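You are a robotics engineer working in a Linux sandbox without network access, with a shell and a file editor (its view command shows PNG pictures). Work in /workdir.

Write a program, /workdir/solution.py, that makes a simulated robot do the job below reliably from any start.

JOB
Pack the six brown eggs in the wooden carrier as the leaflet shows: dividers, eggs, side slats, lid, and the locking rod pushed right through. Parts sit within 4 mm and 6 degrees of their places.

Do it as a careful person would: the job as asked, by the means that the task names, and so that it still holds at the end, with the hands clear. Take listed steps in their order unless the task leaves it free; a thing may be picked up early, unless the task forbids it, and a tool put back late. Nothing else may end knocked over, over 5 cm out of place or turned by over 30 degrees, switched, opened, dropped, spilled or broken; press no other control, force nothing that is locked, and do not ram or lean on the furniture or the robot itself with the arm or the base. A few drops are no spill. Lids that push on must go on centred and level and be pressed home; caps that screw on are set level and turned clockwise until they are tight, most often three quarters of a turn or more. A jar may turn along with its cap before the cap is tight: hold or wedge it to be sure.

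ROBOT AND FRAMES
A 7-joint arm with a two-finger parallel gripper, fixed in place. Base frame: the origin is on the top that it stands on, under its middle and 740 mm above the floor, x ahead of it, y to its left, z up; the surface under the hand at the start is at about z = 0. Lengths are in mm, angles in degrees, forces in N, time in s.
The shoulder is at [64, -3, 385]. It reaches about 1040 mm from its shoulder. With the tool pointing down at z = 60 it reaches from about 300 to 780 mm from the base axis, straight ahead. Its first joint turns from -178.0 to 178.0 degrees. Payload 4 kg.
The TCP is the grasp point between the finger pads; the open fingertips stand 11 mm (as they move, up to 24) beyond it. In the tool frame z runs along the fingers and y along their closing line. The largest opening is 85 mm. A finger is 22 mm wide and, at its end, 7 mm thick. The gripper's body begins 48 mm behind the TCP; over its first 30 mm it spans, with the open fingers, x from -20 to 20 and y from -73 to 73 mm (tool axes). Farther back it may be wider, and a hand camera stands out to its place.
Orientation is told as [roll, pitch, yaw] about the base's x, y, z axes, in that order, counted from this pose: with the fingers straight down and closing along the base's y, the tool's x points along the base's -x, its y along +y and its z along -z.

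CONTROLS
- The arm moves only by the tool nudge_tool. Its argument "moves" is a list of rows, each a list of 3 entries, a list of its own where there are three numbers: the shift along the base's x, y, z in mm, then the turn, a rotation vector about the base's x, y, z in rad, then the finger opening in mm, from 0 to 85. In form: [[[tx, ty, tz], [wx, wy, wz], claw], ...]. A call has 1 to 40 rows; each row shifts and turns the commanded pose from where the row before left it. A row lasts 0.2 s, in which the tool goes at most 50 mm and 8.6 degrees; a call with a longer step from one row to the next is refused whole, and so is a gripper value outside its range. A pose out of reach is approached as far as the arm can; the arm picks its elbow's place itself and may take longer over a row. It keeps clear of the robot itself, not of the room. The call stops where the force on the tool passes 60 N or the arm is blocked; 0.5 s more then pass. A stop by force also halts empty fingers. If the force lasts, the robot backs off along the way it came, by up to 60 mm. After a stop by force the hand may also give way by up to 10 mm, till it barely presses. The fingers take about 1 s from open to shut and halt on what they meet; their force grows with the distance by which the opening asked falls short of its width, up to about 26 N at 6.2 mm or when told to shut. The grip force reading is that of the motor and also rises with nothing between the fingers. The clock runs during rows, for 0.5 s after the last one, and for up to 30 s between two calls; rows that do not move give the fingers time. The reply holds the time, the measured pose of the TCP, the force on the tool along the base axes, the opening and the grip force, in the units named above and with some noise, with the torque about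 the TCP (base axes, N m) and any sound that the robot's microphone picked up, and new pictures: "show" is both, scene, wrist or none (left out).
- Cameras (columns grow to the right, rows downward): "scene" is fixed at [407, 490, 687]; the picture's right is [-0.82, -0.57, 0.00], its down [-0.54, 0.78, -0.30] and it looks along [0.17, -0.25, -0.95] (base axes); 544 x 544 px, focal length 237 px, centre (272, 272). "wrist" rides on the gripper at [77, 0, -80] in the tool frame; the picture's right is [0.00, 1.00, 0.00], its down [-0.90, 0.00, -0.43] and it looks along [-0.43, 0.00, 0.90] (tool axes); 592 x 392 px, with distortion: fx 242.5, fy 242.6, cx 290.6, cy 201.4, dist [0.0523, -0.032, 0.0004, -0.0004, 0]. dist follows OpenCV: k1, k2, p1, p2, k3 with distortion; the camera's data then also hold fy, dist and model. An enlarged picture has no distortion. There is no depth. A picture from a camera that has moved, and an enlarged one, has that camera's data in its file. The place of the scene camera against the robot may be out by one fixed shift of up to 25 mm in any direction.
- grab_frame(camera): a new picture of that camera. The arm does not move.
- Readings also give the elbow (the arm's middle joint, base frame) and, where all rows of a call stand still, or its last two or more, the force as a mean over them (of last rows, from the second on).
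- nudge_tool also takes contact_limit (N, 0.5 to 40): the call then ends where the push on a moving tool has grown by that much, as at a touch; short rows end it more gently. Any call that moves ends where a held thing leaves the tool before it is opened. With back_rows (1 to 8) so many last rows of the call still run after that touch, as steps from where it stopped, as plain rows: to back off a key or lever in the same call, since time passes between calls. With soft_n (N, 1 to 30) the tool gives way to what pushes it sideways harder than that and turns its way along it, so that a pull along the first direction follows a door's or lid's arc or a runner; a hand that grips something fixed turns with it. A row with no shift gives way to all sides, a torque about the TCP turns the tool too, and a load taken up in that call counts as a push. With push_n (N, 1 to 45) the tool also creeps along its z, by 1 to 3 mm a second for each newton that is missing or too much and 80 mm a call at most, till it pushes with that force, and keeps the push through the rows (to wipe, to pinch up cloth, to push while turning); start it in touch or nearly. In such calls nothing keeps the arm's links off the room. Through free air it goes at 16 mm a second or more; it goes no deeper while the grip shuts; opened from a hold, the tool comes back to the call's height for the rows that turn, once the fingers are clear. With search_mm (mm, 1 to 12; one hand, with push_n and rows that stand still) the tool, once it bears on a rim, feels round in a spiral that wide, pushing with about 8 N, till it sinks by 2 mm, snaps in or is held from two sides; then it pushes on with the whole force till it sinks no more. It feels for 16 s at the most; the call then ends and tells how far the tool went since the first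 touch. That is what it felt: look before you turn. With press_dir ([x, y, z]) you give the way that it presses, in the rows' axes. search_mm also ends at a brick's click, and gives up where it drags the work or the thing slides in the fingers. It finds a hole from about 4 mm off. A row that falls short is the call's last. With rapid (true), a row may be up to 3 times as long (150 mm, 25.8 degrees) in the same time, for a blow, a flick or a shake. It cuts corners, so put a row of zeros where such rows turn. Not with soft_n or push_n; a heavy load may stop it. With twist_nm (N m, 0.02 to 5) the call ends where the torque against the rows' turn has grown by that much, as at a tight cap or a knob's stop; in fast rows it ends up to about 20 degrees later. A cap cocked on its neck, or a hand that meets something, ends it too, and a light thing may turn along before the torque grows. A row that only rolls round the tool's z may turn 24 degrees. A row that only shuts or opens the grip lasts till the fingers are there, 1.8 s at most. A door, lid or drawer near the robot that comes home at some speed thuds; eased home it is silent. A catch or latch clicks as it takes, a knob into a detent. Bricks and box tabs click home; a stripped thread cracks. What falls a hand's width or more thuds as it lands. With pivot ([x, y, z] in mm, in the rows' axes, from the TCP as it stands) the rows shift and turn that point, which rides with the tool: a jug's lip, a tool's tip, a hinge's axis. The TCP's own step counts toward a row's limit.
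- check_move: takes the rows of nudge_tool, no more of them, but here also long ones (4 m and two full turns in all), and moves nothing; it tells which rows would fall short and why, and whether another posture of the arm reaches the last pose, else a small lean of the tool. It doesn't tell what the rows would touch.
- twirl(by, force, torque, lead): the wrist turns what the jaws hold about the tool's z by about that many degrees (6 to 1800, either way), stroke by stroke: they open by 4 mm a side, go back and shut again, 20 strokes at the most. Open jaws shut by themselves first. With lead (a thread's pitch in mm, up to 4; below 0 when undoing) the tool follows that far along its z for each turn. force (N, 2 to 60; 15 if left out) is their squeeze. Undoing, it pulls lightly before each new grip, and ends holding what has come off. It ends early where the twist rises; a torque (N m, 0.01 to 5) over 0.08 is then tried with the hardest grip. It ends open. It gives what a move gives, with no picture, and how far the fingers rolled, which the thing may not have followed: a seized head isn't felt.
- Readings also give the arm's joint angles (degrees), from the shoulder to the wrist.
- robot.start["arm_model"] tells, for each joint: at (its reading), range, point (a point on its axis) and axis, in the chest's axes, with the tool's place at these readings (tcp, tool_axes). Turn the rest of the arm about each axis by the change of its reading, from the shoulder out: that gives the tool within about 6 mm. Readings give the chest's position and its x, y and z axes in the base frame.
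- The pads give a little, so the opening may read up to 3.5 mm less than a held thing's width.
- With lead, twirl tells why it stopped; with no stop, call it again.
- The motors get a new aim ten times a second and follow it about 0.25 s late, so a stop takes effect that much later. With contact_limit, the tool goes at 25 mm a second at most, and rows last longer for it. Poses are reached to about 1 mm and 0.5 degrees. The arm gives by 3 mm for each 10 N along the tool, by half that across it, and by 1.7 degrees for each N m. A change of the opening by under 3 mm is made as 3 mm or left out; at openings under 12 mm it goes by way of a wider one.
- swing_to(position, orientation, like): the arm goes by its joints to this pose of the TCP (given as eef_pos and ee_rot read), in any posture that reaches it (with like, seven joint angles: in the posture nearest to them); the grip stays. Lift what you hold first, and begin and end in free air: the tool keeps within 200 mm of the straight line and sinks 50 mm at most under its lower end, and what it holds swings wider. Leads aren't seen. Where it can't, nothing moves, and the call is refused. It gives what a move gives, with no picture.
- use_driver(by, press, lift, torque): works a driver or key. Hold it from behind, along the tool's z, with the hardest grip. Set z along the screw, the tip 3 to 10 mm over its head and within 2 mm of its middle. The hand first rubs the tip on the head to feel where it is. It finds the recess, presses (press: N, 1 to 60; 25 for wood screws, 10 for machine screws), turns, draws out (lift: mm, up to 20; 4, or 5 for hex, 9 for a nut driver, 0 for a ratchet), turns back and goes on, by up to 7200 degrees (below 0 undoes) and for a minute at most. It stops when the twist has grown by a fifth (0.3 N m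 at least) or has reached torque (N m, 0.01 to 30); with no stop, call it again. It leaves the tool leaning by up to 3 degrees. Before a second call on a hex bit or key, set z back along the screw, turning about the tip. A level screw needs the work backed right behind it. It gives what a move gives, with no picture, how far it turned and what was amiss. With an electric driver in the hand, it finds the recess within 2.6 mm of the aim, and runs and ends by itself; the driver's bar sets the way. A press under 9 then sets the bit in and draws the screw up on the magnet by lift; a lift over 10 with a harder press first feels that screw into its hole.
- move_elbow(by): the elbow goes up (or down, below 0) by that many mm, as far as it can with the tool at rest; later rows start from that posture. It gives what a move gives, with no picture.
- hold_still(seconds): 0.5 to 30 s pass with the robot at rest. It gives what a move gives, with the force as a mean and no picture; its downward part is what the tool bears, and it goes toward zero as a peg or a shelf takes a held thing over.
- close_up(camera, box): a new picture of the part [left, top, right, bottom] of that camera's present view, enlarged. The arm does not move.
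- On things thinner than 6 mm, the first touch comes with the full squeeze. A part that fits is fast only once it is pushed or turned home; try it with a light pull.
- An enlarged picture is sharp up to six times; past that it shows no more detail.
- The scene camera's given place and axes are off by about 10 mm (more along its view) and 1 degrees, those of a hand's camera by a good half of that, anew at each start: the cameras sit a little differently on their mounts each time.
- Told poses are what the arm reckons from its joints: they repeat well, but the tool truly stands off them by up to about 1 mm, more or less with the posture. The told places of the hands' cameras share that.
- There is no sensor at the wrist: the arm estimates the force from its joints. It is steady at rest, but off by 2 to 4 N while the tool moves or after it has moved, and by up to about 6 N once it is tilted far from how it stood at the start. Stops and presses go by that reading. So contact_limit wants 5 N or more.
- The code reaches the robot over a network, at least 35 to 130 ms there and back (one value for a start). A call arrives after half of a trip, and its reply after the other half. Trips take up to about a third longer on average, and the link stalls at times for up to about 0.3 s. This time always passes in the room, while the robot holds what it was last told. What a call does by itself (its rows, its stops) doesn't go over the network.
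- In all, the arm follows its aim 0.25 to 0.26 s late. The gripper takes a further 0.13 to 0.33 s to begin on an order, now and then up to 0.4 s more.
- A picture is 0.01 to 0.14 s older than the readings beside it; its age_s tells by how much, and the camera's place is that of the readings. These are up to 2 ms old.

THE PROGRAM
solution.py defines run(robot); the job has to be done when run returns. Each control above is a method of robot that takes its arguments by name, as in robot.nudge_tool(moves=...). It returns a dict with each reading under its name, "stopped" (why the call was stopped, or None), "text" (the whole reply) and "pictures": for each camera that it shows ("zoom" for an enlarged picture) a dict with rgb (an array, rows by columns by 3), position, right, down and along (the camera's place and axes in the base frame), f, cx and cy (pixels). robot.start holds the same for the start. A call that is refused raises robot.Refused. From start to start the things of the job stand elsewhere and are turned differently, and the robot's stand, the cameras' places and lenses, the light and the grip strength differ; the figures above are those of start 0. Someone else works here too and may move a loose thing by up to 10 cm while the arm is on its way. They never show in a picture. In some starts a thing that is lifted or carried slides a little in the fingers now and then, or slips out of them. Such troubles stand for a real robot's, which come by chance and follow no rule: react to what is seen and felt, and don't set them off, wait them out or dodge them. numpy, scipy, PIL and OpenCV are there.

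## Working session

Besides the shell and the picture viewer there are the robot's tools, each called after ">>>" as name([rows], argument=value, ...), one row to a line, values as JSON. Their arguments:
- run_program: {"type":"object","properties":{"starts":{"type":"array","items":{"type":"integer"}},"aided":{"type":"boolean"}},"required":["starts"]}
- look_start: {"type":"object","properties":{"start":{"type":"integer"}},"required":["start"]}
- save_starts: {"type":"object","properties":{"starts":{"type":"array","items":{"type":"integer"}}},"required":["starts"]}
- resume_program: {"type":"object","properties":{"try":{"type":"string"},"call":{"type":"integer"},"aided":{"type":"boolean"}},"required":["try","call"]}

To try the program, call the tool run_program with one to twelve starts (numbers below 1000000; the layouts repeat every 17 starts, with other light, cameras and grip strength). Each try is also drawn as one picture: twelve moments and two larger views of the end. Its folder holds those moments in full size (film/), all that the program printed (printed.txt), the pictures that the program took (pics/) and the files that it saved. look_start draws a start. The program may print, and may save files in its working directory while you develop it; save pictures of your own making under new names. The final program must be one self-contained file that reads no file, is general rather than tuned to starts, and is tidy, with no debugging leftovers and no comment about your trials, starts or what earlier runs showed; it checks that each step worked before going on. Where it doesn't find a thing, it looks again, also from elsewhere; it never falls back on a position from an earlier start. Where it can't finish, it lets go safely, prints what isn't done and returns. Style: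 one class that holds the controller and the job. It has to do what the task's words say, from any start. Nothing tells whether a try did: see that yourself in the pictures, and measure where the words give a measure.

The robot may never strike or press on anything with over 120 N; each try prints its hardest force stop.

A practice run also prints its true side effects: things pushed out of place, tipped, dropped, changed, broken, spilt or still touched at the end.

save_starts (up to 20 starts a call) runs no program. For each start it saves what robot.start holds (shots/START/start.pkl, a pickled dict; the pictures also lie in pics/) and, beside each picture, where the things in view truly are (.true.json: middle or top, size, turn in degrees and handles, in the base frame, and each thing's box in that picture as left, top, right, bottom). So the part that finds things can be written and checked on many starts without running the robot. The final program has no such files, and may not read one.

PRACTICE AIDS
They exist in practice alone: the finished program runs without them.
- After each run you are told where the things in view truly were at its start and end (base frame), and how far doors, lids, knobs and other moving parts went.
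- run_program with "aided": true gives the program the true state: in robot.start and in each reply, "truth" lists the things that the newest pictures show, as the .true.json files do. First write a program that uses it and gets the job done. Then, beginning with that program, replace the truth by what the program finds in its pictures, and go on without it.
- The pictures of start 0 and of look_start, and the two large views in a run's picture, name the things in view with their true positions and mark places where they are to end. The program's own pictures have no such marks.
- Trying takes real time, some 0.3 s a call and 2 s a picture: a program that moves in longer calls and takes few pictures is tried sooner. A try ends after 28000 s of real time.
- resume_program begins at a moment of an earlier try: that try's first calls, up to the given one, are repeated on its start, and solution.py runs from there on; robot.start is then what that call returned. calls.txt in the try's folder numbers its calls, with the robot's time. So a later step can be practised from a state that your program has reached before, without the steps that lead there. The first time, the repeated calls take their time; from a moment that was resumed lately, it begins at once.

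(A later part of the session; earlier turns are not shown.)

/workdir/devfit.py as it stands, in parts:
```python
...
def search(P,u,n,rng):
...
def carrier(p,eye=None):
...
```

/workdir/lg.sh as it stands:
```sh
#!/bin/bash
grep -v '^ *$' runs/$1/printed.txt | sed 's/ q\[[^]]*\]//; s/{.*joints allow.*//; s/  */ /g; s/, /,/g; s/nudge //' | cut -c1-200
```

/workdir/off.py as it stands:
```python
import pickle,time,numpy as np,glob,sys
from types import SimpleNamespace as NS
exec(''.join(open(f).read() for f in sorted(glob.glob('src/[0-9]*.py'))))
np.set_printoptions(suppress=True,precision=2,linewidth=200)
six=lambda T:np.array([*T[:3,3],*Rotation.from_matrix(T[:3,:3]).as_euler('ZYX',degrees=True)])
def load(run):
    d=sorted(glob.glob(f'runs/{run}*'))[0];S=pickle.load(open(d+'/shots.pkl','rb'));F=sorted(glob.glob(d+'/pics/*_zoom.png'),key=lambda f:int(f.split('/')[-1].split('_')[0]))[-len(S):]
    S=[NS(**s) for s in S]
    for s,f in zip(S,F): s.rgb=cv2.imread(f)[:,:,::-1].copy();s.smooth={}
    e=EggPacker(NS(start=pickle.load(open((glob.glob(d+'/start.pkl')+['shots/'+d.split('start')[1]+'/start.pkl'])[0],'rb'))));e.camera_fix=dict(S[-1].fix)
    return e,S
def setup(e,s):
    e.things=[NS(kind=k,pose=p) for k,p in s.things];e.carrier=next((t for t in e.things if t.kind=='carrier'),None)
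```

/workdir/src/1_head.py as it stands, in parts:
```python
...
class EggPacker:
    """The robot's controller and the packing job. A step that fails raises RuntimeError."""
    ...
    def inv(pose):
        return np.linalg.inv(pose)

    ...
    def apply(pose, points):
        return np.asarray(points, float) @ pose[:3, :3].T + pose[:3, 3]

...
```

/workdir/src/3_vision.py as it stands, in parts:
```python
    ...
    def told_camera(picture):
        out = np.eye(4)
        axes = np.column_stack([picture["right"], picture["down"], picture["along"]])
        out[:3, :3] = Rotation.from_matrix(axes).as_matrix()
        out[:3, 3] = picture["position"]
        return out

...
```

View /workdir/tmp/m.jpg

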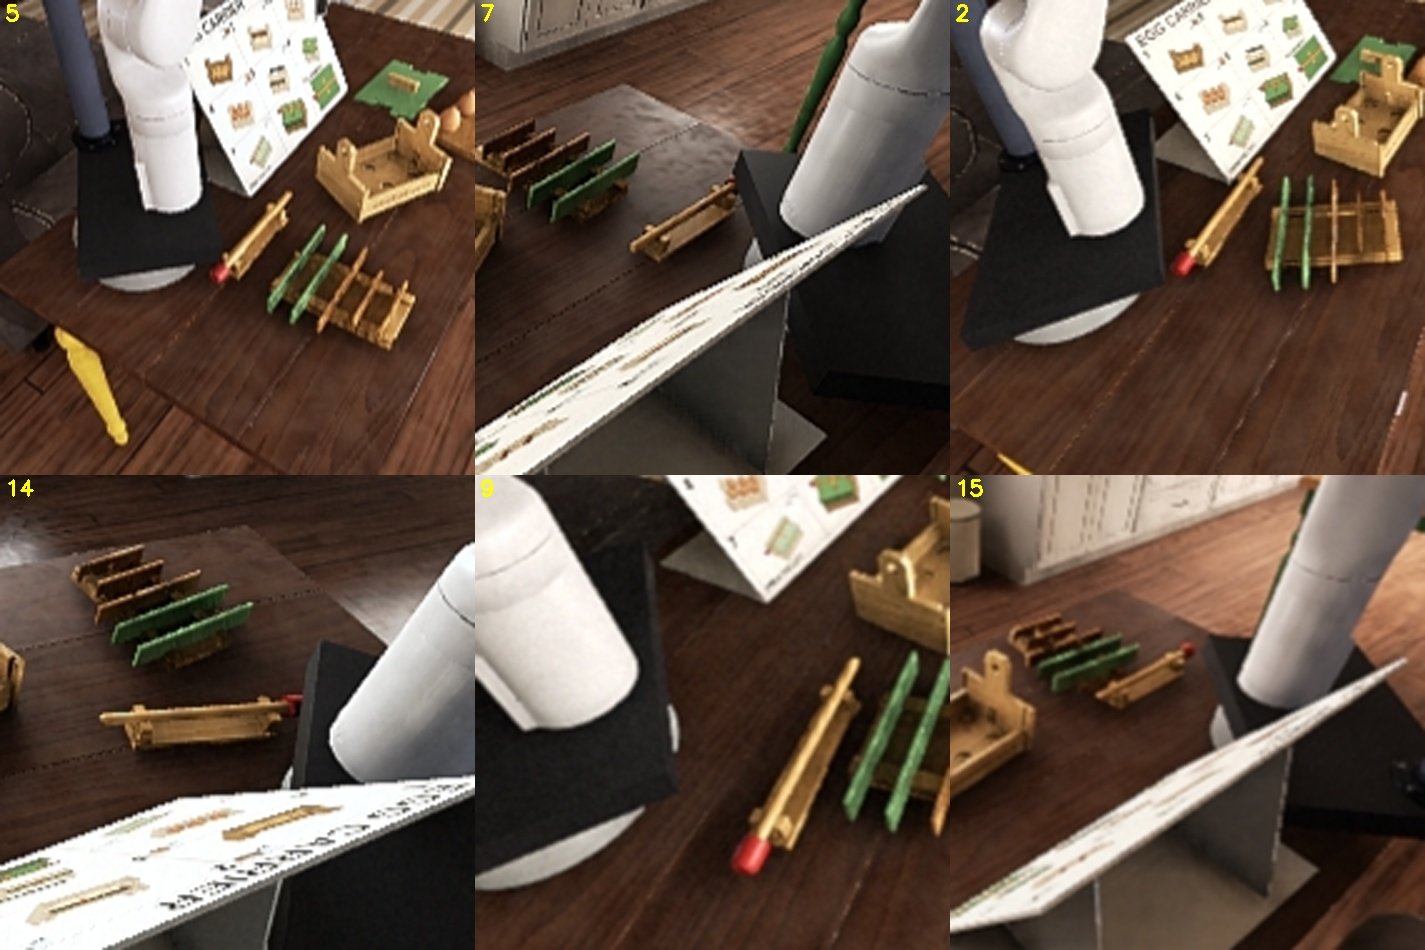

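```bash
cd /workdir && cat > t3.py <<'E'
from off import *
for st,pts in {5:[(222,245),(80,265),(205,95)],2:[(215,262),(12,330),(205,110)],9:[(197,290),(173,63)],14:[(320,168)],7:[(263,150)],15:[(253,160)]}.items():
    s=pickle.load(open(f'shots/{st}/start.pkl','rb'));e=EggPacker(NS(start=s));v=s['pictures']['scene'];C=e.told_camera(v)
    p=e.apply(e.inv(C),(150,-30,40));u=v['f']*p[:2]/p[2]
    for q in pts:
        d=C[:3,:3]@np.array([*((u+(np.array(q)/2.5-95))/v['f']),1]);print(st,(C[:3,3]+d*(100-C[2,3])/d[2]).round(),end=' ')
    print()
print([k for k in s], s['arm_model'].keys())
E
python3 t3.py
```

```text
5 [116. -95. 100.] 5 [-94. -95. 100.] 5 [145. 311. 100.] 
2 [ 127. -111.  100.] 2 [ -96. -113.  100.] 2 [124. 231. 100.] 
9 [ 123. -122.  100.] 9 [124. 223. 100.] 
14 [ 100. -106.  100.] 
7 [ 118. -136.  100.] 
15 [ 124. -154.  100.] 
['stopped', 'text', 'time_s', 'eef_pos', 'ee_rot', 'ft_force', 'torque', 'width', 'grasp_force', 'joint angles', 'elbow', 'chest position', 'chest axes', 'pictures', 'arm_model'] dict_keys(['at', 'range', 'point', 'axis', 'slides', 'tcp', 'tool_axes'])
```

```bash
cd /workdir
./lg.sh 009_start6 | grep -v "^ fit\|settle" | sed 's/ M\[[^]]*\]//' | awk '/FIND short/{f=1} f' | head -24 | cut -c1-130; echo; ./lg.sh 008_start5 | grep -v "^ fit\|settle" | sed 's/ M\[[^]]*\]//' | tail -14 | cut -c1-130; for s in 1 2 4 6 7 8 13; do echo $s $(./lg.sh 008_start$s | grep -o "FIND [a-z]*\| w[0-9.]* g[0-9]*" | sed 's/ g.*//; s/\.[0-9]//; s/ w//;s/FIND //' | uniq | tr '\n' ' '); done
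```

```text
FIND short
 #87 t150.7 p[361.6,-199.5,173.1] r[0.0,22.0,-154.8] F[-1.9,0.4,-0.3] w24.0 g0.0 
 #89 t153.3 p[361.8,-200.1,93.9] r[0.0,22.0,-154.8] F[-0.4,-0.8,-0.5] w24.0 g0.0 
 #90 move_ t155.0 p[361.9,-200.0,92.7] r[0.0,22.0,-154.8] F[-1.3,0.3,-0.2] w24.0 g0.1 {'out of reach,approached as far as the arm 
 #92 t156.6 p[361.7,-200.0,65.2] r[0.0,22.0,-154.8] F[-0.9,0.5,0.6] w24.0 g0.0 
 #93 t158.3 p[361.6,-199.8,43.5] r[0.0,21.9,-154.8] F[-1.6,-1.3,1.0] w24.0 g0.1 
 #94 t160.2 p[361.3,-200.6,43.2] r[0.0,21.9,-154.8] F[-1.2,-0.8,0.9] w4.0 g34.2 
 #95 t162.2 p[361.8,-200.2,83.7] r[0.0,22.0,-154.8] F[-2.5,-0.8,-1.1] w4.0 g34.3 
 #96 t170.9 p[444.9,62.9,195.1] r[-0.1,21.9,136.8] F[-0.7,-2.2,-0.6] w4.0 g34.0 
 #97 move_ t174.7 p[444.7,63.2,194.7] r[-0.1,21.9,136.8] F[0.3,-0.1,-0.7] w4.0 g34.3 {'out of reach,approached as far as the arm c
 TRUTH short divider [463,46,175] -43.0 180
 #101 t181.5 p[444.9,63.8,81.9] r[-0.1,21.9,136.8] F[0.6,-0.1,1.4] w4.0 g34.2 
 #102 move_ t186.4 p[453.0,69.5,82.3] r[-2.0,22.3,136.6] F[-2.3,-0.6,0.1] w4.0 g34.2 {'out of reach,approached as far as the arm c
 TRUTH short divider [467,49,63] -43.0 179
 TRUTH short divider [464,47,63] -43.0 180
RETRY the carrier is no longer where it was
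 #106 t195.7 p[360.6,-201.0,125.2] r[0.0,21.9,-154.9] F[-0.6,0.0,-1.1] w4.0 g34.2 
 #107 t197.6 p[360.6,-201.4,73.2] r[0.0,21.8,-155.0] F[-2.0,0.3,-0.1] w4.0 g34.2 
 #108 move_ t199.5 p[360.5,-201.4,73.2] r[0.0,21.8,-155.0] F[0.2,-0.7,-0.6] w4.0 g34.5 
 #109 t201.8 p[360.9,-201.3,48.2] r[0.1,22.5,-154.9] F[-0.7,-1.0,-0.8] w4.0 g34.2 stopped in row 8: the force on the tool changed 
 #110 t203.5 p[361.0,-201.4,48.3] r[0.2,22.5,-154.9] F[-0.8,-1.0,-0.8] w16.0 g0.2 
 #111 t204.9 p[360.7,-201.7,99.0] r[0.2,22.5,-154.9] F[-1.8,0.2,-1.5] w16.0 g0.2 
FIND short
 TRUTH short divider [384,-187,24] 25.0 167

RESULT long [-0.12 -0.07 1.72 -0.12 0.06 0.42]
FIND short
 #50 t88.5 p[342.1,-252.6,158.2] r[-0.1,10.2,-132.9] F[-0.8,1.3,-0.3] w14.0 g0.0 
 #52 t91.0 p[338.0,-255.8,105.2] r[0.0,21.8,-133.2] F[-0.5,0.3,3.2] w23.9 g0.1 
 #54 t92.7 p[338.2,-256.2,79.6] r[-0.1,21.7,-133.2] F[-1.0,-0.6,-0.6] w23.9 g0.1 
 #55 t93.8 p[337.8,-255.9,67.1] r[-0.1,21.7,-133.2] F[-0.7,-1.2,-0.1] w23.9 g0.0 
 #56 t95.0 p[338.8,-256.3,67.3] r[0.0,21.7,-133.2] F[-0.4,-0.8,0.0] w23.9 g0.3 
 #57 t96.2 p[337.7,-256.0,67.1] r[-0.1,21.7,-133.2] F[-0.1,-0.3,-0.7] w23.9 g0.1 
 #58 t97.9 p[338.1,-255.8,44.8] r[0.0,21.7,-133.2] F[1.7,-0.7,0.4] w23.9 g0.0 
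 #59 t99.9 p[338.1,-255.7,44.9] r[0.0,21.7,-133.2] F[1.8,-0.9,0.1] w4.1 g37.0 
 #60 t101.5 p[338.5,-256.3,83.1] r[0.0,21.7,-133.2] F[0.7,0.0,-0.2] w0.0 g33.0 stopped in row 6: the held thing left the tool; the
 #62 t110.3 p[413.4,72.5,195.0] r[-0.1,21.6,106.9] F[2.3,1.0,-1.1] w0.0 g32.5 
 #63 t112.1 p[412.9,73.6,129.7] r[0.2,21.8,106.4] F[1.3,0.9,0.6] w0.0 g33.4 
ERROR FLOOR_Z),-90),22,-15) | ~~~~~~~~~~~~~~~~^^^^^^^^^^^^^^^^^^^^^^^^^^^^^^^^^^^^^^^^^^^^^^^^^^^ | File "solution.py",line 637,in
1 85 carrier 85 long 85 24 4 14 short 14 24 4 14 short 14 24 4 14 egg 14 57 37 45 57 37 35
2 85 carrier 85 long 85 23 4 14 short 14 24 4 14 short 14 24 4 14 egg 14 58 38 45 58 38 45 58 37 44 58 38 45 58 37 45 58 37 44 slat 44 24 4 14 slat 14 24 4 14 lid 14 40 16 34 rod 34 28 11
4 85 carrier 85 long 85 24 4 14 short 14 24 4 14 short 14 24 4 14 egg 14 57 38 45 58 38 45 58 38 45 58 37 44 58 36 34 44 58 37 36 45 slat 45 24 4 14 slat 14 24 4 14 lid 14 40 16 34 rod 34 27 11 12
6 85 carrier 85 long 85 24 4 14 short 14 24 4 14 short 14 24 4 14 egg 14 58 38 44 58 38 34
7 85 carrier 85 long 85 24 4 14 short 14 24 4 14 short 14 24 4 14 egg 14 57 38 45 58 37 34 45 58 38 45 58 37 33 45 58 37 44 58 36 34 44 slat 44 24 4 5 4 14 slat 14 24 4 5 4 5 4 14 lid 14 40 16 17 34 rod 34 28
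8 85 carrier 85 long 85 23 3 14 short 14 24 3 14 short 14 24 3 14 egg 14 58 35 45 58 35 45 58 35 45 58 35 45 58 35 45 58 35 45 slat 45 24 5 4 14 slat 14 24 5 4 14 lid 14
13 85 carrier 85 long 85 24 4 14 short 14 24 4 14 short 14 24 4 14 egg 14 58 38 37 35
```

```bash
cd /workdir && ./lg.sh 009_start6 | grep -v "^ fit\|settle" | sed 's/ M\[[^]]*\]//' | awk '/#111/{f=1} f' | head -34 | cut -c1-140; grep -h "held thing left" runs/*/printed.txt | wc -l;  grep "held thing left" runs/*/printed.txt | sed 's/ r\[.*g[0-9.]* q.*stopped/ /' | cut -c1-110; grep -h "#10[12] " runs/009_start6/printed.txt | cut -c1-400
```

```text
 #111 t204.9 p[360.7,-201.7,99.0] r[0.2,22.5,-154.9] F[-1.8,0.2,-1.5] w16.0 g0.2 
FIND short
 TRUTH short divider [384,-187,24] 25.0 167
 #113 t207.9 p[362.0,-197.0,173.3] r[0.0,22.2,-155.0] F[0.2,-1.1,0.0] w24.0 g0.0 
 #114 move_ t209.2 p[361.9,-197.2,173.3] r[0.1,22.1,-155.0] F[-0.9,0.5,-0.6] w24.0 g0.1 {'out of reach,approached as far as the arm can': 'r
 #116 t211.8 p[360.1,-194.8,93.3] r[0.0,22.2,-154.5] F[-0.5,0.1,-0.1] w24.0 g0.0 
 #117 move_ t213.8 p[359.8,-194.6,93.3] r[0.0,22.0,-154.5] F[-0.8,-0.9,-1.0] w24.0 g0.0 
 #119 t215.4 p[360.5,-194.2,65.8] r[0.0,22.0,-154.6] F[-1.3,-0.6,-0.5] w24.0 g0.1 
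 #120 t217.1 p[360.2,-194.1,44.1] r[0.0,22.0,-154.6] F[-1.1,-0.6,-0.6] w24.0 g0.0 
 #121 t218.9 p[360.4,-194.6,44.1] r[0.0,22.0,-154.7] F[0.3,-2.2,-0.1] w4.0 g34.4 
 #122 t221.0 p[360.2,-194.5,84.3] r[0.0,22.0,-154.6] F[-0.4,-0.1,-2.4] w4.0 g34.0 
 #123 t229.8 p[446.9,63.4,195.3] r[0.0,22.0,136.5] F[0.1,-1.8,-0.1] w4.0 g34.4 
 #124 move_ t233.1 p[446.5,63.9,195.3] r[0.0,22.0,136.5] F[-0.5,-1.0,-0.9] w4.0 g33.6 
 TRUTH side slat [331,-77,26] 25.0 0
 TRUTH short divider [365,-149,24] 25.0 180
 TRUTH side slat [314,-40,26] 25.0 0
 TRUTH slotted board [348,-113,9] 25.0 0
 #128 t239.9 p[446.2,63.5,82.8] r[0.1,22.0,136.9] F[-1.0,-0.2,0.6] w4.0 g34.6 
 #132 t241.6 p[446.7,63.6,77.1] r[0.1,22.0,136.9] F[-0.5,-1.5,0.3] w4.0 g34.1 
 #133 t242.9 p[446.8,62.8,77.3] r[0.1,22.0,136.9] F[-0.7,-1.3,0.9] w4.0 g34.1 
 #134 t244.1 p[446.6,62.8,77.1] r[0.1,22.0,136.9] F[0.0,-1.2,1.0] w4.0 g34.0 
 #135 t245.4 p[446.4,63.7,76.4] r[0.1,22.0,136.9] F[0.0,-0.8,0.5] w4.0 g34.6 
 #136 t246.6 p[446.5,62.6,76.7] r[0.1,22.0,136.9] F[-1.4,0.2,0.2] w4.0 g35.0 
 #137 t248.0 p[446.8,63.7,76.8] r[0.1,22.0,136.9] F[0.8,0.4,-0.5] w4.0 g34.5 
 #138 t249.2 p[446.4,63.5,76.7] r[0.1,22.0,136.9] F[-0.3,-1.1,0.7] w4.0 g34.4 
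 #139 t251.7 p[446.9,62.8,46.2] r[0.0,22.0,136.8] F[0.4,-0.6,2.6] w4.0 g34.3 
 #140 t253.3 p[446.7,63.0,45.7] r[0.0,22.0,136.9] F[0.4,-0.2,1.1] w14.0 g0.1 
 #141 t255.2 p[446.7,63.7,85.3] r[0.0,22.0,136.9] F[-1.0,-1.3,-0.4] w14.0 g0.0 
 #142 t258.5 p[444.1,104.2,209.0] r[0.2,25.1,136.9] F[1.1,-0.5,-0.7] w14.0 g0.2 
 TRUTH short divider [464,47,26] -43.0 180
RESULT short [ 1.7 -0.34 0.34 0.11 -0.13 0.28]
FIND short
 #146 t268.1 p[343.2,-159.3,173.8] r[0.1,22.2,-154.8] F[-0.4,-1.1,0.3] w24.0 g0.0 
 #147 move_ t269.4 p[343.3,-159.3,173.8] r[0.2,22.1,-154.8] F[-0.5,-1.0,0.3] w24.0 g0.1 {'out of reach,approached as far as the arm can': 'r
13
runs/008_start1/printed.txt: #145 nudge t210.8 p[484.6, 42.6, 195.7]  in row 13': 'the held thing left the too
runs/008_start1/printed.txt:ERROR el(over(45)) |     ~~~~~~~~~~~^^^^^^^^^^ |   File "solution.py", line 331, i
runs/008_start13/printed.txt: #130 nudge t199.5 p[492.0, 8.9, 137.4]  in row 20': 'the held thing left the too
runs/008_start13/printed.txt:ERROR el(over(45)) |     ~~~~~~~~~~~^^^^^^^^^^ |   File "solution.py", line 331, 
runs/008_start4/printed.txt: #197 nudge t293.7 p[778.5, 302.1, 78.0]  in row 4': 'the held thing left the tool
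runs/008_start5/printed.txt: #60 nudge t101.5 p[338.5, -256.3, 83.1]  in row 6': 'the held thing left the tool
runs/008_start6/printed.txt: #142 nudge t217.8 p[565.5, 89.4, 193.8]  in row 12': 'the held thing left the too
runs/008_start6/printed.txt:ERROR el(over(45)) |     ~~~~~~~~~~~^^^^^^^^^^ |   File "solution.py", line 331, i
runs/008_start7/printed.txt: #155 nudge t219.2 p[711.2, 104.9, 84.3]  in row 5': 'the held thing left the tool
runs/008_start7/printed.txt: #191 nudge t270.9 p[758.8, 165.3, 77.0]  in row 4': 'the held thing left the tool
runs/008_start7/printed.txt: #227 nudge t322.2 p[803.1, 222.0, 79.3]  in row 4': 'the held thing left the tool
runs/009_start6/printed.txt: #157 nudge t287.3 p[343.4, -159.0, 195.3]  in row 6': 'the held thing left the to
runs/009_start6/printed.txt:RETRY the arm did not get to [486. 105. 195.] (stopped in row 6: the held thing le
 #101 nudge t181.5 p[444.9, 63.8, 81.9] r[-0.1, 21.9, 136.8] F[0.6, -0.1, 1.4] M[0.02, 0.35, 0.03] w4.0 g34.2 q[46, 48, 28, 129, 19, -1, -89]  
 #102 move_ t186.4 p[453.0, 69.5, 82.3] r[-2.0, 22.3, 136.6] F[-2.3, -0.6, 0.1] M[0.03, -0.04, 0.2] w4.0 g34.2 q[36, 45, 14, 129, -68, -10, 0]  {'out of reach, approached as far as the arm can': 'row 1'}
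```

```bash
cd /workdir
python3 - <<'E'
import re,glob,pickle,numpy as np
for d in sorted(glob.glob('runs/009*')):
    out=[];last=None;cy=[]
    for l in open(d+'/printed.txt'):
        m=re.search(r'fit (long|short|slat) \[\d+, \d+\].*hand \[(.*)\]',l)
        if m: v=np.array(m[2].split(),float);last=f'{m[1]} y{v[1]:.1f} yaw{v[3]:.2f} cy{cy[-1]:.1f}'
        m=re.search(r'fit carrier.*-> \[(.*)\]',l)
        if m: cy.append(float(m[1].split()[3]))
        if l.startswith('CAL'): cal=re.sub(' +',' ',l.strip())
        if l.startswith(('RESULT','RETRY')) and last: out.append(last);last=None
    t=next(t for t in pickle.load(open(d+'/start.pkl','rb'))['truth'] if t['name']=='egg carrier')
    print(d[9:],t['centre'],t['yaw'],cal);print('   ',' | '.join(out))
E
```

```text
start1 [451.0, 47.0, 64.0] 51.0 CAL [ 2.38 2.5 -8.54 0.49 0.22 0.23] [451.36 46.52 -0.04 51.39 0.01 0. ]
    long y0.3 yaw-0.40 cy51.4 | short y0.1 yaw0.08 cy51.4 | short y0.1 yaw0.09 cy51.5 | slat y0.3 yaw-0.11 cy51.5 | slat y0.6 yaw-0.47 cy51.5
start13 [487.0, 74.0, 64.0] 68.0 CAL [-6.7 -5.63 -7.86 -0.01 0.17 0.03] [486.96 74.37 0.01 68.18 0.03 0. ]
    
start2 [503.0, 100.0, 64.0] 40.0 CAL [ 3.87 -1.91 -6.13 0.31 0.48 0.17] [503. 99.43 -0.04 40.17 0.02 0.01]
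    long y0.1 yaw-0.33 cy40.2 | short y-0.1 yaw0.11 cy40.3 | short y-0.0 yaw0.04 cy40.3 | slat y-0.0 yaw0.00 cy40.4 | slat y0.6 yaw-0.71 cy40.5 | slat y0.6 yaw-0.56 cy40.5
start6 [486.0, 70.0, 64.0] 47.0 CAL [-0.98 2.08 1.11 0.06 -0.6 -0.11] [485.7 69.62 0.02 46.6 0.01 0.01]
    long y0.0 yaw-0.08 cy46.6 | short y0.1 yaw-0.03 cy46.6 | short y0.1 yaw-0.05 cy46.6 | slat y0.0 yaw-0.01 cy46.6 | slat y-0.2 yaw-0.01 cy46.5
start7 [493.0, 37.0, 64.0] 73.0 CAL [-4.92 1.62 2.46 -0.39 -0.28 -0.45] [492.94 37.1 0.06 73.24 0.02 -0. ]
    long y-0.0 yaw-0.17 cy73.2 | short y0.1 yaw-0.26 cy73.0 | short y0.0 yaw-0.13 cy72.9 | slat y-0.4 yaw0.20 cy72.8 | slat y-0.2 yaw-0.04 cy72.8
start8 [470.0, 81.0, 64.0] 24.0 CAL [-5.67 0.07 6.16 0.35 0.82 -0.08] [470.71 80.69 -0.23 23.87 -0. -0.02]
    long y-0.0 yaw0.15 cy23.9 | short y0.4 yaw-0.15 cy23.9 | short y0.3 yaw-0.19 cy23.8 | slat y-0.1 yaw0.15 cy23.7 | slat y-0.1 yaw0.18 cy23.8
```

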